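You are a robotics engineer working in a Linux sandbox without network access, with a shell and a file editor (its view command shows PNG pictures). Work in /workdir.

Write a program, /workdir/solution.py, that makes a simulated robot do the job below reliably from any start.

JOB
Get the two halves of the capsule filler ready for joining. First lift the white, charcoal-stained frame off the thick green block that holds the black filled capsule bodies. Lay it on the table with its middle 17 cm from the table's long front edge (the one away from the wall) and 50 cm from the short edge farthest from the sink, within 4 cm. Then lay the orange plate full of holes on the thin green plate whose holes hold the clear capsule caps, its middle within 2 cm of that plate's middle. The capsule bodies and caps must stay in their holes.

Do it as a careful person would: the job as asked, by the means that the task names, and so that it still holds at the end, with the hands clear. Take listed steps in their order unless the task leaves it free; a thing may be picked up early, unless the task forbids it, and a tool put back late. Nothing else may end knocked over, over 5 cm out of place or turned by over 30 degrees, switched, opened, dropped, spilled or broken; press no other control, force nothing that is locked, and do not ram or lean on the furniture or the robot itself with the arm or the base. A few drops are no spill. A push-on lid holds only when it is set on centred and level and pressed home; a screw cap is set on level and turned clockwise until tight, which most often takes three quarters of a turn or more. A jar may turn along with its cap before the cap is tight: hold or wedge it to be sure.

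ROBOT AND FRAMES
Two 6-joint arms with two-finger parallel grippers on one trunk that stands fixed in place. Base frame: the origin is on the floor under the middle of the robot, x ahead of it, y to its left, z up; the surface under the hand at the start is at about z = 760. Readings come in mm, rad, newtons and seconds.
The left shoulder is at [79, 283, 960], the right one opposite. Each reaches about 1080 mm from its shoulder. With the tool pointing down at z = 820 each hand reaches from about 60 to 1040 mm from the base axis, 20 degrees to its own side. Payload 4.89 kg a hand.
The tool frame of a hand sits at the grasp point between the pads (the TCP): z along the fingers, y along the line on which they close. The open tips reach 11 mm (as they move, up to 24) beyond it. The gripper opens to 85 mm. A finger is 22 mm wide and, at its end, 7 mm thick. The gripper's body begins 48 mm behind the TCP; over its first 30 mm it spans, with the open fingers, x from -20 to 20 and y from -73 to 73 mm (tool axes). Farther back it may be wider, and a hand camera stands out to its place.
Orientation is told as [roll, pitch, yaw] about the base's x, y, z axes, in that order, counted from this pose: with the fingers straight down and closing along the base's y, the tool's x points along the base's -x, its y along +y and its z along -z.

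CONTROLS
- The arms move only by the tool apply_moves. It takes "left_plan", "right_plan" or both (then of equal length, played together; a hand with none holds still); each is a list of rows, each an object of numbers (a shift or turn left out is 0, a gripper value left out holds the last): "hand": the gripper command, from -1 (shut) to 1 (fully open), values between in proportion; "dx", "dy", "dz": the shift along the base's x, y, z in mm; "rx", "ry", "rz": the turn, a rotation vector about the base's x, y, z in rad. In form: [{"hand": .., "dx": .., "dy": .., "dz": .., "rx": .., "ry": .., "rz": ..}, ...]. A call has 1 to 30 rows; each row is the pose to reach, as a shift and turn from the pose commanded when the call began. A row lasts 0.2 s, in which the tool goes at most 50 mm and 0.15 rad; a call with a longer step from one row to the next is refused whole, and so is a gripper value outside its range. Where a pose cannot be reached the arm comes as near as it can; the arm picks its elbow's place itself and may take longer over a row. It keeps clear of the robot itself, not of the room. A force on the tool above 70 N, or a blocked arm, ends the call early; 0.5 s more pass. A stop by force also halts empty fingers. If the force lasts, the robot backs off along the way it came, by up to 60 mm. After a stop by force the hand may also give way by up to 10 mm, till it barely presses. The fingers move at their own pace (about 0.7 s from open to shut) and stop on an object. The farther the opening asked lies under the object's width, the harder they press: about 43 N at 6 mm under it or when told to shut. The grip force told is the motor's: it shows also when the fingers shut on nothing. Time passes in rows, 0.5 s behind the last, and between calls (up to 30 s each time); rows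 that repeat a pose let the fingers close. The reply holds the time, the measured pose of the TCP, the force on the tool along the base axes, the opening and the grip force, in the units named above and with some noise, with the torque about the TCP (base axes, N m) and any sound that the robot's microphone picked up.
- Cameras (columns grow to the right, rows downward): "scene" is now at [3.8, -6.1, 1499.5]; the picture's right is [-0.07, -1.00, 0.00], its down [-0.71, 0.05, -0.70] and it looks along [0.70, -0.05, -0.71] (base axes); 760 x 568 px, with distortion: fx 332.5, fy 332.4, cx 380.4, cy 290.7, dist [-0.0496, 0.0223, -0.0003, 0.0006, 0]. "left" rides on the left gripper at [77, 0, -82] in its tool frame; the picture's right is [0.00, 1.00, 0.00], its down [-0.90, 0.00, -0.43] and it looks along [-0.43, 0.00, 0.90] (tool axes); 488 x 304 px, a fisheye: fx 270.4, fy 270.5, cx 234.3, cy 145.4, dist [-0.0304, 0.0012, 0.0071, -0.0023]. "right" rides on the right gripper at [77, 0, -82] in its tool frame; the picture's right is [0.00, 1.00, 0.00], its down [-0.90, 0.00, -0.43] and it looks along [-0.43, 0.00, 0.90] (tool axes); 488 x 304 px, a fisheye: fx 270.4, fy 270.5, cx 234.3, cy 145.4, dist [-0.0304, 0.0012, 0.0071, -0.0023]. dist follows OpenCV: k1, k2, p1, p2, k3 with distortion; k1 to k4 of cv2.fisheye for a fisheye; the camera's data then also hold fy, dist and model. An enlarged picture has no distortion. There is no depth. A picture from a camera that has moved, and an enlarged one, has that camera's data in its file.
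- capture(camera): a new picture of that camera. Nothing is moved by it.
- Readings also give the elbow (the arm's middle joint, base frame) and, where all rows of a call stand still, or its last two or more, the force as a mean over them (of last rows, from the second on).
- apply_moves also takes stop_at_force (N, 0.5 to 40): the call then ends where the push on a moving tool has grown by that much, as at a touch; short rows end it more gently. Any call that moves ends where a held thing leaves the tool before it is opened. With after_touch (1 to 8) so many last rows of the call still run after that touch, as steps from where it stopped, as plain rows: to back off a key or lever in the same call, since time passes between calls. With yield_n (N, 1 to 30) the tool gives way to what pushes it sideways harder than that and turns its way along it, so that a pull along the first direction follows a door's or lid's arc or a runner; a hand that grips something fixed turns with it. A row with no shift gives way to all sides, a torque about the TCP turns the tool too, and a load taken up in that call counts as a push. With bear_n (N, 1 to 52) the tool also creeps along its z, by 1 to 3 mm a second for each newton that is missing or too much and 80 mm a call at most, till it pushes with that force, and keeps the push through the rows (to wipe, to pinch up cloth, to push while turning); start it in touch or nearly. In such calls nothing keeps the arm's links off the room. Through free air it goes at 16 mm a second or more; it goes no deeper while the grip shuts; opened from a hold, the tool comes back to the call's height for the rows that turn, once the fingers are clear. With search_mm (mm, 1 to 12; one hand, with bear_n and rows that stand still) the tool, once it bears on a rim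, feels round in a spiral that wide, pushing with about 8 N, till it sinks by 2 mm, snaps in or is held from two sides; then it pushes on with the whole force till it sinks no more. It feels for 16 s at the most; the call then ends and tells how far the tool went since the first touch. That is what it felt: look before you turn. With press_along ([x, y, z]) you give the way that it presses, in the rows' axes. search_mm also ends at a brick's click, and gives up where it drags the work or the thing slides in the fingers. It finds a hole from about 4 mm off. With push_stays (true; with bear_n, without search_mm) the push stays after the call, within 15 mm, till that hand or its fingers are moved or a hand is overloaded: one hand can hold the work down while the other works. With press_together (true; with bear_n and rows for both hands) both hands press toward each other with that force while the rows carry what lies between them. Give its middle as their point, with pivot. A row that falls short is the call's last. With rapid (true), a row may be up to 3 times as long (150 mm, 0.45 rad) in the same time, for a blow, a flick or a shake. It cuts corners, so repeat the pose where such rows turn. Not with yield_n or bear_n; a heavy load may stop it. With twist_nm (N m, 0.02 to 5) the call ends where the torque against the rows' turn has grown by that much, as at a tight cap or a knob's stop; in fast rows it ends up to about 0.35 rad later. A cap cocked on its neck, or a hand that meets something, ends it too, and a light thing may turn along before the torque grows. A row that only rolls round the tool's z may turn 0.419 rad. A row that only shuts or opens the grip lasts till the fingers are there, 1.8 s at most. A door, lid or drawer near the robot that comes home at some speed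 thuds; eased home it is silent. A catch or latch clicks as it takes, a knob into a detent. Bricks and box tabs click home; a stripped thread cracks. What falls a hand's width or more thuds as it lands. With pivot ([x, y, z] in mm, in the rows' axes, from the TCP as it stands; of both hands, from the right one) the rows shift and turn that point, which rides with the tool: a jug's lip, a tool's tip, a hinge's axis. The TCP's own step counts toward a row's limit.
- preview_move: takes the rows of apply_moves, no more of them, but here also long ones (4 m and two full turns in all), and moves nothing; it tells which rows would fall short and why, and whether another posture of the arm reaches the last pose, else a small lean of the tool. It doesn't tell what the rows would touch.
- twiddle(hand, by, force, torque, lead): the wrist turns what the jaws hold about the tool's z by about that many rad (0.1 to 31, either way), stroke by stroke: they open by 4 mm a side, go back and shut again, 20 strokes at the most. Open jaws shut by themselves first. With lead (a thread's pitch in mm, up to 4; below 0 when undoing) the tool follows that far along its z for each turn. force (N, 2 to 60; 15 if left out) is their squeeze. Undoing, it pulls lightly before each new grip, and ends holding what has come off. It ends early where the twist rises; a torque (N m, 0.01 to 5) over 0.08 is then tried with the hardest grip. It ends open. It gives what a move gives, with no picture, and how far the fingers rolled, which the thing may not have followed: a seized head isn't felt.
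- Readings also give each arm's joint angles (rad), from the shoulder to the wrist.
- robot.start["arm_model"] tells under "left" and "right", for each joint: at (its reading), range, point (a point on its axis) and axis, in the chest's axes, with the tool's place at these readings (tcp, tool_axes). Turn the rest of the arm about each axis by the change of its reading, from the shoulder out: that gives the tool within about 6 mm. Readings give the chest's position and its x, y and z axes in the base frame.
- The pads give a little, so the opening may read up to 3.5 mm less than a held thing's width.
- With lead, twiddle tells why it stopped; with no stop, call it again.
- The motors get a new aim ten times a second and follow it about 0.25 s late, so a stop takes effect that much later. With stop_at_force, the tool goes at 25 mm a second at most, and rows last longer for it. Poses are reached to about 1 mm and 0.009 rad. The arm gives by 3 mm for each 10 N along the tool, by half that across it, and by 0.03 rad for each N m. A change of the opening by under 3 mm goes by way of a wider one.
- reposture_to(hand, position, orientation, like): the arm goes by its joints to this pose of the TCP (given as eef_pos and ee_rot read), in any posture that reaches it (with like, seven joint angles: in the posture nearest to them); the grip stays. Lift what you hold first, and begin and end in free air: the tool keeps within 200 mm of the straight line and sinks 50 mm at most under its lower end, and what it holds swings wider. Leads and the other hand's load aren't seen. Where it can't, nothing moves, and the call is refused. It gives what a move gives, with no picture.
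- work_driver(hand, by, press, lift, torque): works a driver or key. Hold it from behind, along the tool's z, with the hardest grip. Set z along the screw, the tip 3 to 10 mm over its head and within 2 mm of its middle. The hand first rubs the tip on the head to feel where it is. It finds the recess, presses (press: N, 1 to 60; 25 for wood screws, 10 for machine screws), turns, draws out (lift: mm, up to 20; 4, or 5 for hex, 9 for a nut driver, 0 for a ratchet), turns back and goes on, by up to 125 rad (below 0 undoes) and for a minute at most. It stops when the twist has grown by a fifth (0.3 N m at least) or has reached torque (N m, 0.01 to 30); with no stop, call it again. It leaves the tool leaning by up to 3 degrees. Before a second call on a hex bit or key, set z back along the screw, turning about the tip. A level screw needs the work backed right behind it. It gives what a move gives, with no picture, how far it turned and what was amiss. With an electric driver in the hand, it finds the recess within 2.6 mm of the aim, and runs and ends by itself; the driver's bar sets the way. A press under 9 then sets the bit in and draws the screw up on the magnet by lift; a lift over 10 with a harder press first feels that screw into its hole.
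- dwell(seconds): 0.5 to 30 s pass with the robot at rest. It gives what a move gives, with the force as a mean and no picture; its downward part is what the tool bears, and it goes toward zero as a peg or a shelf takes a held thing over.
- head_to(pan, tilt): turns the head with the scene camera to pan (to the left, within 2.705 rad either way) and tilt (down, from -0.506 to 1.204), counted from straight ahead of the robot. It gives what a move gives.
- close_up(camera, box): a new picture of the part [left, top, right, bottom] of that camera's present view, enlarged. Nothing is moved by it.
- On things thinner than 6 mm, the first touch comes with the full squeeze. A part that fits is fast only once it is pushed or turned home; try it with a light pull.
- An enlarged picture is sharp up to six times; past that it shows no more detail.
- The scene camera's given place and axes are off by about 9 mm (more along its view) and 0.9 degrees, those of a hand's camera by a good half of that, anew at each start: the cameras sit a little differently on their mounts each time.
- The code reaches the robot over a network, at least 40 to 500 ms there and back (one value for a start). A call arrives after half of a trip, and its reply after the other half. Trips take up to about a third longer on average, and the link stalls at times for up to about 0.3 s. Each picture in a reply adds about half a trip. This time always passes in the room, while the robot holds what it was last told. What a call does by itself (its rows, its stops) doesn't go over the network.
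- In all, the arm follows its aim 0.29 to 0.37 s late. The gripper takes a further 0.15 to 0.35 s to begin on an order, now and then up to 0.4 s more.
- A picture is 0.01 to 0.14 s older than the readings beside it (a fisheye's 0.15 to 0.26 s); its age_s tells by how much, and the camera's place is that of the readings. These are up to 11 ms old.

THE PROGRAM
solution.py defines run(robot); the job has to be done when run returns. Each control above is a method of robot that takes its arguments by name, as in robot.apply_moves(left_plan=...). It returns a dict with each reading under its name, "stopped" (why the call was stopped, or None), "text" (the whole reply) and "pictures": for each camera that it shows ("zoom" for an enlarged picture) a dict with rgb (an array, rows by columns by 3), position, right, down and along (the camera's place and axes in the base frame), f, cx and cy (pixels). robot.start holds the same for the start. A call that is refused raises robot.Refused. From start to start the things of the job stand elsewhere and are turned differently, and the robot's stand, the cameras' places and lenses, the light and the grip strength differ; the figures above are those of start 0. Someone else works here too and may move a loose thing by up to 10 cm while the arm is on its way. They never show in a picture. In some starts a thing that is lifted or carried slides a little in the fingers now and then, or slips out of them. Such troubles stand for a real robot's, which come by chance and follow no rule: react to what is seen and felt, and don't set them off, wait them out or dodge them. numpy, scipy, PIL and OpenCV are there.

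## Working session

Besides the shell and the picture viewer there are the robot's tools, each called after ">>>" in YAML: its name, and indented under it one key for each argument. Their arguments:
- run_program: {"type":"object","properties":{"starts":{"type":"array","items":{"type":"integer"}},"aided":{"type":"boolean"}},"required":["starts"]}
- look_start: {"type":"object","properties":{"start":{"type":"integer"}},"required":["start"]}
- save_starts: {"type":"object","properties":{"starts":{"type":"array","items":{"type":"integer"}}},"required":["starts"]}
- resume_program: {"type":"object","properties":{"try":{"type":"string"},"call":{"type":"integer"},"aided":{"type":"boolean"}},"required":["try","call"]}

Start 0 reads:
t: 0.0
left_eef_pos: [542.6, 352.6, 1016.6]
left_ee_rot: [0.0, 0.0, 0.0]
left_force: [-0.7, -0.8, -0.7]
left_wrist_torque: [0.01, -0.03, -0.02]
left_gripper_width: 85.3
left_finger_force: 0.0
left_joint angles: [-0.14, -0.007, 0.0, 1.906, 1.899, 1.571, -0.14]
left_elbow: [55.3, 414.8, 1387.0]
right_eef_pos: [632.0, -174.2, 1073.9]
right_ee_rot: [0.0, 0.0, 0.0]
right_force: [-1.1, -0.2, -0.3]
right_wrist_torque: [-0.01, 0.01, -0.02]
right_gripper_width: 85.2
right_finger_force: 0.0
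right_joint angles: [0.188, 0.284, 0.0, 1.419, 1.703, 1.571, 0.188]
right_elbow: [178.2, -391.5, 1369.5]
chest position: [-0.0, -0.1, 960.1]
chest axes: [[1.0, -0.0002, 0.0], [0.0002, 1.0, 0.0], [0.0, 0.0, 1.0]]
head pan, tilt: [-0.068, 0.792]
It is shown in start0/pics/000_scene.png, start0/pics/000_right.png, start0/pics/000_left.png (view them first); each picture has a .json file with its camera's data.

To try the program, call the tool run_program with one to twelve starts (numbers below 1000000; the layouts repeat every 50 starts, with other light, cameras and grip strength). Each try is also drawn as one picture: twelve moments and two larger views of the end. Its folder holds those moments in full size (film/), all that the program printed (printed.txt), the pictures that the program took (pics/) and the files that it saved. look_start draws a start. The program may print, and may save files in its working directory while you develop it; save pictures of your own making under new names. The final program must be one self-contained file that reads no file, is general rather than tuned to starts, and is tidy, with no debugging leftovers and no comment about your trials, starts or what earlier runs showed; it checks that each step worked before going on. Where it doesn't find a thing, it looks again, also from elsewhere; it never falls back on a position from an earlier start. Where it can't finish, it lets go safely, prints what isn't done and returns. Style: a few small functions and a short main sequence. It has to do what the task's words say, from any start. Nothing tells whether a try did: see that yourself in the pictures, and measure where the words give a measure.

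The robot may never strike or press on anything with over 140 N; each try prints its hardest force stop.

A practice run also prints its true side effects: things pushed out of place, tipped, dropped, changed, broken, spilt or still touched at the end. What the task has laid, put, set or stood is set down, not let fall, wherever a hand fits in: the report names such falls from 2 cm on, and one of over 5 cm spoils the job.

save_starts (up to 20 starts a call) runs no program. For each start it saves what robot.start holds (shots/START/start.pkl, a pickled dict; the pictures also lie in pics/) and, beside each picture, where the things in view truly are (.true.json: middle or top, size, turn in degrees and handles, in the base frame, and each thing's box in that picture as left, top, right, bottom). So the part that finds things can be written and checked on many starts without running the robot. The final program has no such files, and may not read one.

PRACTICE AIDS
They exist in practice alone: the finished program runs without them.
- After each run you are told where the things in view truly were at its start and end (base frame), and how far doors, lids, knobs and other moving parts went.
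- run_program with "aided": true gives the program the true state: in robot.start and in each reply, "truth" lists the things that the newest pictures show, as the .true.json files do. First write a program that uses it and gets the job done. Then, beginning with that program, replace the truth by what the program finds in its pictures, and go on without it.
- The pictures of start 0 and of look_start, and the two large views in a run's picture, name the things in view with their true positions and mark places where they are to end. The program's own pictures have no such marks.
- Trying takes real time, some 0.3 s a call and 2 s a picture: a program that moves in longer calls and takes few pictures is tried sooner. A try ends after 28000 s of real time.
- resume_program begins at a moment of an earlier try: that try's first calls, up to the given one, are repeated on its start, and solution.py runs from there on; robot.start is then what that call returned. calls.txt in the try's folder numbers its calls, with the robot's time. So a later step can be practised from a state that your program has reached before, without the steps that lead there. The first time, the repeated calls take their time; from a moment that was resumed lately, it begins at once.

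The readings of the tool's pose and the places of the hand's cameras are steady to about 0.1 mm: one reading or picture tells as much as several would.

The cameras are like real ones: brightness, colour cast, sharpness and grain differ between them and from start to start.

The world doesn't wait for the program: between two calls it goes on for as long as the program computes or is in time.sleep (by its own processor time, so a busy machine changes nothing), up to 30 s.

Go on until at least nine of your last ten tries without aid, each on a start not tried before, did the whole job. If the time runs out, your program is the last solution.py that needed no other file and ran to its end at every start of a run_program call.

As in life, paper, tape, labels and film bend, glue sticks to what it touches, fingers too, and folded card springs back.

```bash
cd /workdir; ls -laR . | head -50; cat start0/pics/*.json; nproc; python3 -c "import cv2,scipy,numpy;print(cv2.__version__,scipy.__version__,numpy.__version__)"; python3 --version; pip list 2>/dev/null
```

```text
.:
total 16
drwxr-xr-x  4 agent agent 4096 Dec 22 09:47 .
drwxr-xr-x 22 root  root  4096 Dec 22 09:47 ..
drwxr-xr-x  2 agent agent 4096 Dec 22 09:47 pics
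drwxr-xr-x  3 agent agent 4096 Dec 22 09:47 start0

./pics:
total 8
drwxr-xr-x 2 agent agent 4096 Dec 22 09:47 .
drwxr-xr-x 4 agent agent 4096 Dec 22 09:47 ..

./start0:
total 12
drwxr-xr-x 3 agent agent 4096 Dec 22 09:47 .
drwxr-xr-x 4 agent agent 4096 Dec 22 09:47 ..
drwxr-xr-x 2 agent agent 4096 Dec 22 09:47 pics

./start0/pics:
total 868
drwxr-xr-x 2 agent agent   4096 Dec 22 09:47 .
drwxr-xr-x 3 agent agent   4096 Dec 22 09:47 ..
-rw-r--r-- 1 agent agent    272 Jan  1  1970 000_left.json
-rw-r--r-- 1 agent agent 178172 Jan  1  1970 000_left.png
-rw-r--r-- 1 agent agent    273 Jan  1  1970 000_right.json
-rw-r--r-- 1 agent agent 190209 Jan  1  1970 000_right.png
-rw-r--r-- 1 agent agent    272 Jan  1  1970 000_scene.json
-rw-r--r-- 1 agent agent 492872 Jan  1  1970 000_scene.png
{"position": [465.9, 352.8, 1098.6], "right": [0.0009, 1.0, -0.0011], "down": [0.9023, -0.0003, 0.4312], "along": [0.4312, -0.0014, -0.9023], "f": 270.4, "cx": 234.3, "cy": 145.4, "fy": 270.5, "dist": [-0.0304, 0.0012, 0.0071, -0.0023], "model": "fisheye", "age_s": 0.208}{"position": [554.7, -173.6, 1155.8], "right": [0.0007, 1.0, -0.0013], "down": [0.9022, -0.0001, 0.4312], "along": [0.4312, -0.0015, -0.9022], "f": 270.4, "cx": 234.3, "cy": 145.4, "fy": 270.5, "dist": [-0.0304, 0.0012, 0.0071, -0.0023], "model": "fisheye", "age_s": 0.171}{"position": [3.8, -6.1, 1499.5], "right": [-0.0685, -0.9977, 0.0], "down": [-0.7099, 0.0487, -0.7026], "along": [0.701, -0.0481, -0.7116], "f": 332.5, "cx": 380.4, "cy": 290.7, "fy": 332.4, "dist": [-0.0496, 0.0223, -0.0003, 0.0006, 0], "model": "radial", "age_s": 0.022}2
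4.12.0 1.16.1 2.3.5
Python 3.13.15
```

View /workdir/start0/pics/000_scene.png

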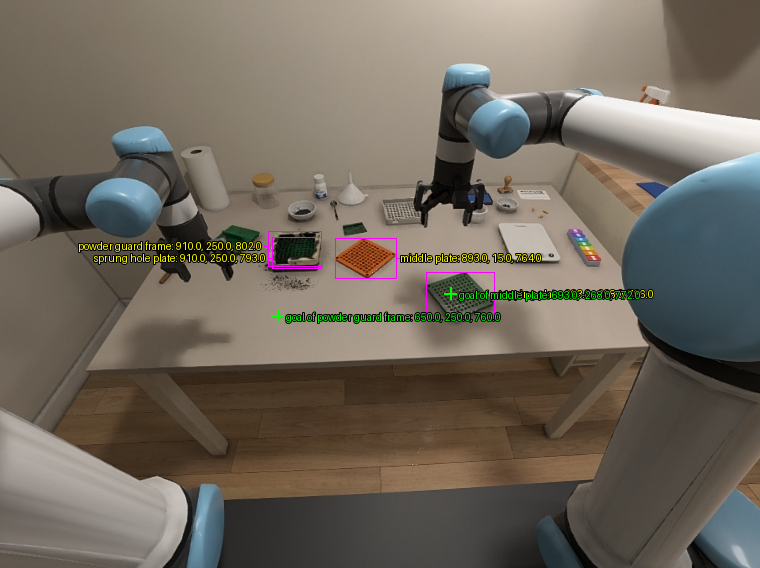

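View /workdir/start0/pics/000_right.png

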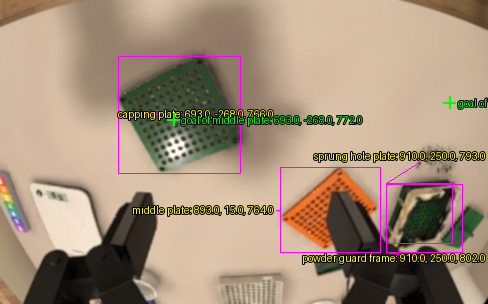

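View /workdir/start0/pics/000_left.png

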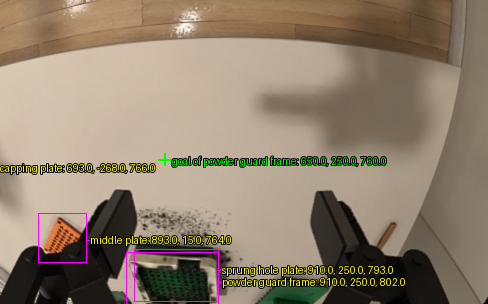

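>>> save_starts:
  starts: [0,1,2,3,4,5,6,7,8,9,10,11,12,13,14,15,16,17,18,19]

```text
shots/0: start.pkl, pics/000_scene.true.json, pics/000_right.true.json, pics/000_left.true.json
shots/1: start.pkl, pics/000_scene.true.json, pics/000_right.true.json, pics/000_left.true.json
shots/2: start.pkl, pics/000_scene.true.json, pics/000_right.true.json, pics/000_left.true.json
shots/3: start.pkl, pics/000_scene.true.json, pics/000_right.true.json, pics/000_left.true.json
shots/4: start.pkl, pics/000_scene.true.json, pics/000_right.true.json, pics/000_left.true.json
shots/5: start.pkl, pics/000_scene.true.json, pics/000_right.true.json, pics/000_left.true.json
shots/6: start.pkl, pics/000_scene.true.json, pics/000_right.true.json, pics/000_left.true.json
shots/7: start.pkl, pics/000_scene.true.json, pics/000_right.true.json, pics/000_left.true.json
shots/8: start.pkl, pics/000_scene.true.json, pics/000_right.true.json, pics/000_left.true.json
shots/9: start.pkl, pics/000_scene.true.json, pics/000_right.true.json, pics/000_left.true.json
shots/10: start.pkl, pics/000_scene.true.json, pics/000_right.true.json, pics/000_left.true.json
shots/11: start.pkl, pics/000_scene.true.json, pics/000_right.true.json, pics/000_left.true.json
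shots/12: start.pkl, pics/000_scene.true.json, pics/000_right.true.json, pics/000_left.true.json
shots/13: start.pkl, pics/000_scene.true.json, pics/000_right.true.json, pics/000_left.true.json
shots/14: start.pkl, pics/000_scene.true.json, pics/000_right.true.json, pics/000_left.true.json
shots/15: start.pkl, pics/000_scene.true.json, pics/000_right.true.json, pics/000_left.true.json
shots/16: start.pkl, pics/000_scene.true.json, pics/000_right.true.json, pics/000_left.true.json
shots/17: start.pkl, pics/000_scene.true.json, pics/000_right.true.json, pics/000_left.true.json
shots/18: start.pkl, pics/000_scene.true.json, pics/000_right.true.json, pics/000_left.true.json
shots/19: start.pkl, pics/000_scene.true.json, pics/000_right.true.json, pics/000_left.true.json
```

```bash
cd /workdir; ls -R shots | head -30; cat shots/0/pics/*scene.true.json; python3 -c "
import pickle
d=pickle.load(open('shots/0/start.pkl','rb'))
for k,v in d.items():
    if k!='pictures': print(k,':',v)
print({k:(v if k!='rgb' else v.shape) for k,v in d['pictures']['scene'].items()})
"
```

```text
shots:
0
1
10
11
12
13
14
15
16
17
18
19
2
3
4
5
6
7
8
9

shots/0:
pics
start.pkl

shots/0/pics:
000_left.json
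000_left.png
000_left.true.json
{"time_s": 0.0, "things": [{"name": "powder guard frame", "centre": [910.0, 250.0, 802.0], "size": [160.0, 160.0, 20.0], "yaw": -90.0, "tilt": 0, "foot_top_z": [791.0, 812.0], "box": [268, 231, 321, 266]}, {"name": "work table", "top": [930.0, -50.0, 760.0], "size": [1560.0, 860.0], "yaw": -90.0}, {"name": "middle plate", "centre": [893.0, 15.0, 764.0], "size": [153.0, 153.0, 9.0], "yaw": -132.0, "tilt": 0, "foot_top_z": [760.0, 769.0], "box": [335, 238, 396, 278]}, {"name": "capping plate face", "top": [693.0, -268.0, 772.0], "size": [152.0, 152.0], "yaw": -68.0}, {"name": "capping plate", "centre": [693.0, -268.0, 766.0], "size": [153.0, 153.0, 12.0], "yaw": -68.0, "tilt": 0, "foot_top_z": [760.0, 772.0], "box": [426, 272, 494, 321]}, {"name": "sprung hole plate", "centre": [910.0, 250.0, 793.0], "moves": "slides", "axis": [0.0, 0.0, -1.0], "now": -0.0, "shut_open": [0.0, 14.0], "box": [272, 237, 321, 268]}]}stopped : None
text : t: 0.0
left_eef_pos: [542.6, 352.6, 1016.6]
left_ee_rot: [0.0, 0.0, 0.0]
left_force: [-0.7, -0.8, -0.7]
left_wrist_torque: [0.01, -0.03, -0.02]
left_gripper_width: 85.3
left_finger_force: 0.0
left_joint angles: [-0.14, -0.007, 0.0, 1.906, 1.899, 1.571, -0.14]
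left_elbow: [55.3, 414.8, 1387.0]
right_eef_pos: [632.0, -174.2, 1073.9]
right_ee_rot: [0.0, 0.0, 0.0]
right_force: [-1.1, -0.2, -0.3]
right_wrist_torque: [-0.01, 0.01, -0.02]
right_gripper_width: 85.2
right_finger_force: 0.0
right_joint angles: [0.188, 0.284, 0.0, 1.419, 1.703, 1.571, 0.188]
right_elbow: [178.2, -391.5, 1369.5]
chest position: [-0.0, -0.1, 960.1]
chest axes: [[1.0, -0.0002, 0.0], [0.0002, 1.0, 0.0], [0.0, 0.0, 1.0]]
head pan, tilt: [-0.068, 0.792]
t : 0.0
left_eef_pos : [542.6, 352.6, 1016.6]
left_ee_rot : [0.0, 0.0, 0.0]
left_force : [-0.7, -0.8, -0.7]
left_wrist_torque : [0.01, -0.03, -0.02]
left_gripper_width : 85.3
left_finger_force : 0.0
left_joint angles : [-0.14, -0.007, 0.0, 1.906, 1.899, 1.571, -0.14]
left_elbow : [55.3, 414.8, 1387.0]
right_eef_pos : [632.0, -174.2, 1073.9]
right_ee_rot : [0.0, 0.0, 0.0]
right_force : [-1.1, -0.2, -0.3]
right_wrist_torque : [-0.01, 0.01, -0.02]
right_gripper_width : 85.2
right_finger_force : 0.0
right_joint angles : [0.188, 0.284, 0.0, 1.419, 1.703, 1.571, 0.188]
right_elbow : [178.2, -391.5, 1369.5]
chest position : [-0.0, -0.1, 960.1]
chest axes : [[1.0, -0.0002, 0.0], [0.0002, 1.0, 0.0], [0.0, 0.0, 1.0]]
head pan, tilt : [-0.068, 0.792]
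arm_model : {'left': {'at': [-0.13998, -0.00646, 0.0, 1.90538, 1.89892, 1.5708, -0.14015], 'range': [[-2.96706, 2.96706], [-1.65806, 1.95477], [0.0, 0.0], [0.03491, 2.86234], [-1.15192, 4.76475], [-2.96706, 2.96706], [-3.05433, 3.05433]], 'point': [[60.0, 420.0, 0.0], [79.3, 283.3, 0.0], [79.3, 283.3, 0.0], [58.3, 412.7, 425.0], [425.7, 464.5, 298.7], [443.5, 338.7, 298.7], [542.5, 352.7, 198.7]], 'axis': [[0.0, 0.0, -1.0], [-0.1395, 0.9902, 0.0], [0.0, 0.0, 0.0], [-0.1395, 0.9902, 0.0], [0.1395, -0.9902, 0.0], [0.9902, 0.1395, 0.0], [0.0, 0.0, 1.0]], 'slides': [False, False, False, False, False, False, False], 'tcp': [542.5, 352.7, 56.6], 'tool_axes': [[-1.0, 0.0002, 0.0], [0.0002, 1.0, 0.0], [0.0, 0.0, -1.0]]}, 'right': {'at': [0.18902, 0.28501, 0.0, 1.4186, 1.70362, 1.5708, 0.18937], 'range': [[-2.96706, 2.96706], [-1.65806, 1.95477], [0.0, 0.0], [0.03491, 2.86234], [-1.15192, 4.76475], [-2.96706, 2.96706], [-3.05433, 3.05433]], 'point': [[60.0, -420.0, 0.0], [34.1, -284.5, 0.0], [34.1, -284.5, 0.0], [176.0, -390.7, 407.9], [557.7, -317.6, 356.0], [533.8, -192.9, 356.0], [632.0, -174.1, 256.0]], 'axis': [[0.0, 0.0, 1.0], [-0.188, 0.9822, 0.0], [0.0, 0.0, 0.0], [-0.188, 0.9822, 0.0], [0.188, -0.9822, 0.0], [-0.9822, -0.188, 0.0], [0.0, 0.0, -1.0]], 'slides': [False, False, False, False, False, False, False], 'tcp': [632.0, -174.1, 113.9], 'tool_axes': [[-1.0, 0.0002, 0.0], [0.0002, 1.0, 0.0], [0.0, 0.0, -1.0]]}}
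{'position': array([   3.8,   -6.1, 1499.5]), 'right': array([-0.0685, -0.9977,  0.    ]), 'down': array([-0.7099,  0.0487, -0.7026]), 'along': array([ 0.701 , -0.0481, -0.7116]), 'f': 332.5, 'cx': 380.4, 'cy': 290.7, 'fy': 332.4, 'dist': array([-0.0496,  0.0223, -0.0003,  0.0006,  0.    ]), 'model': 'radial', 'age_s': 0.022, 'rgb': (568, 760, 3)}
```

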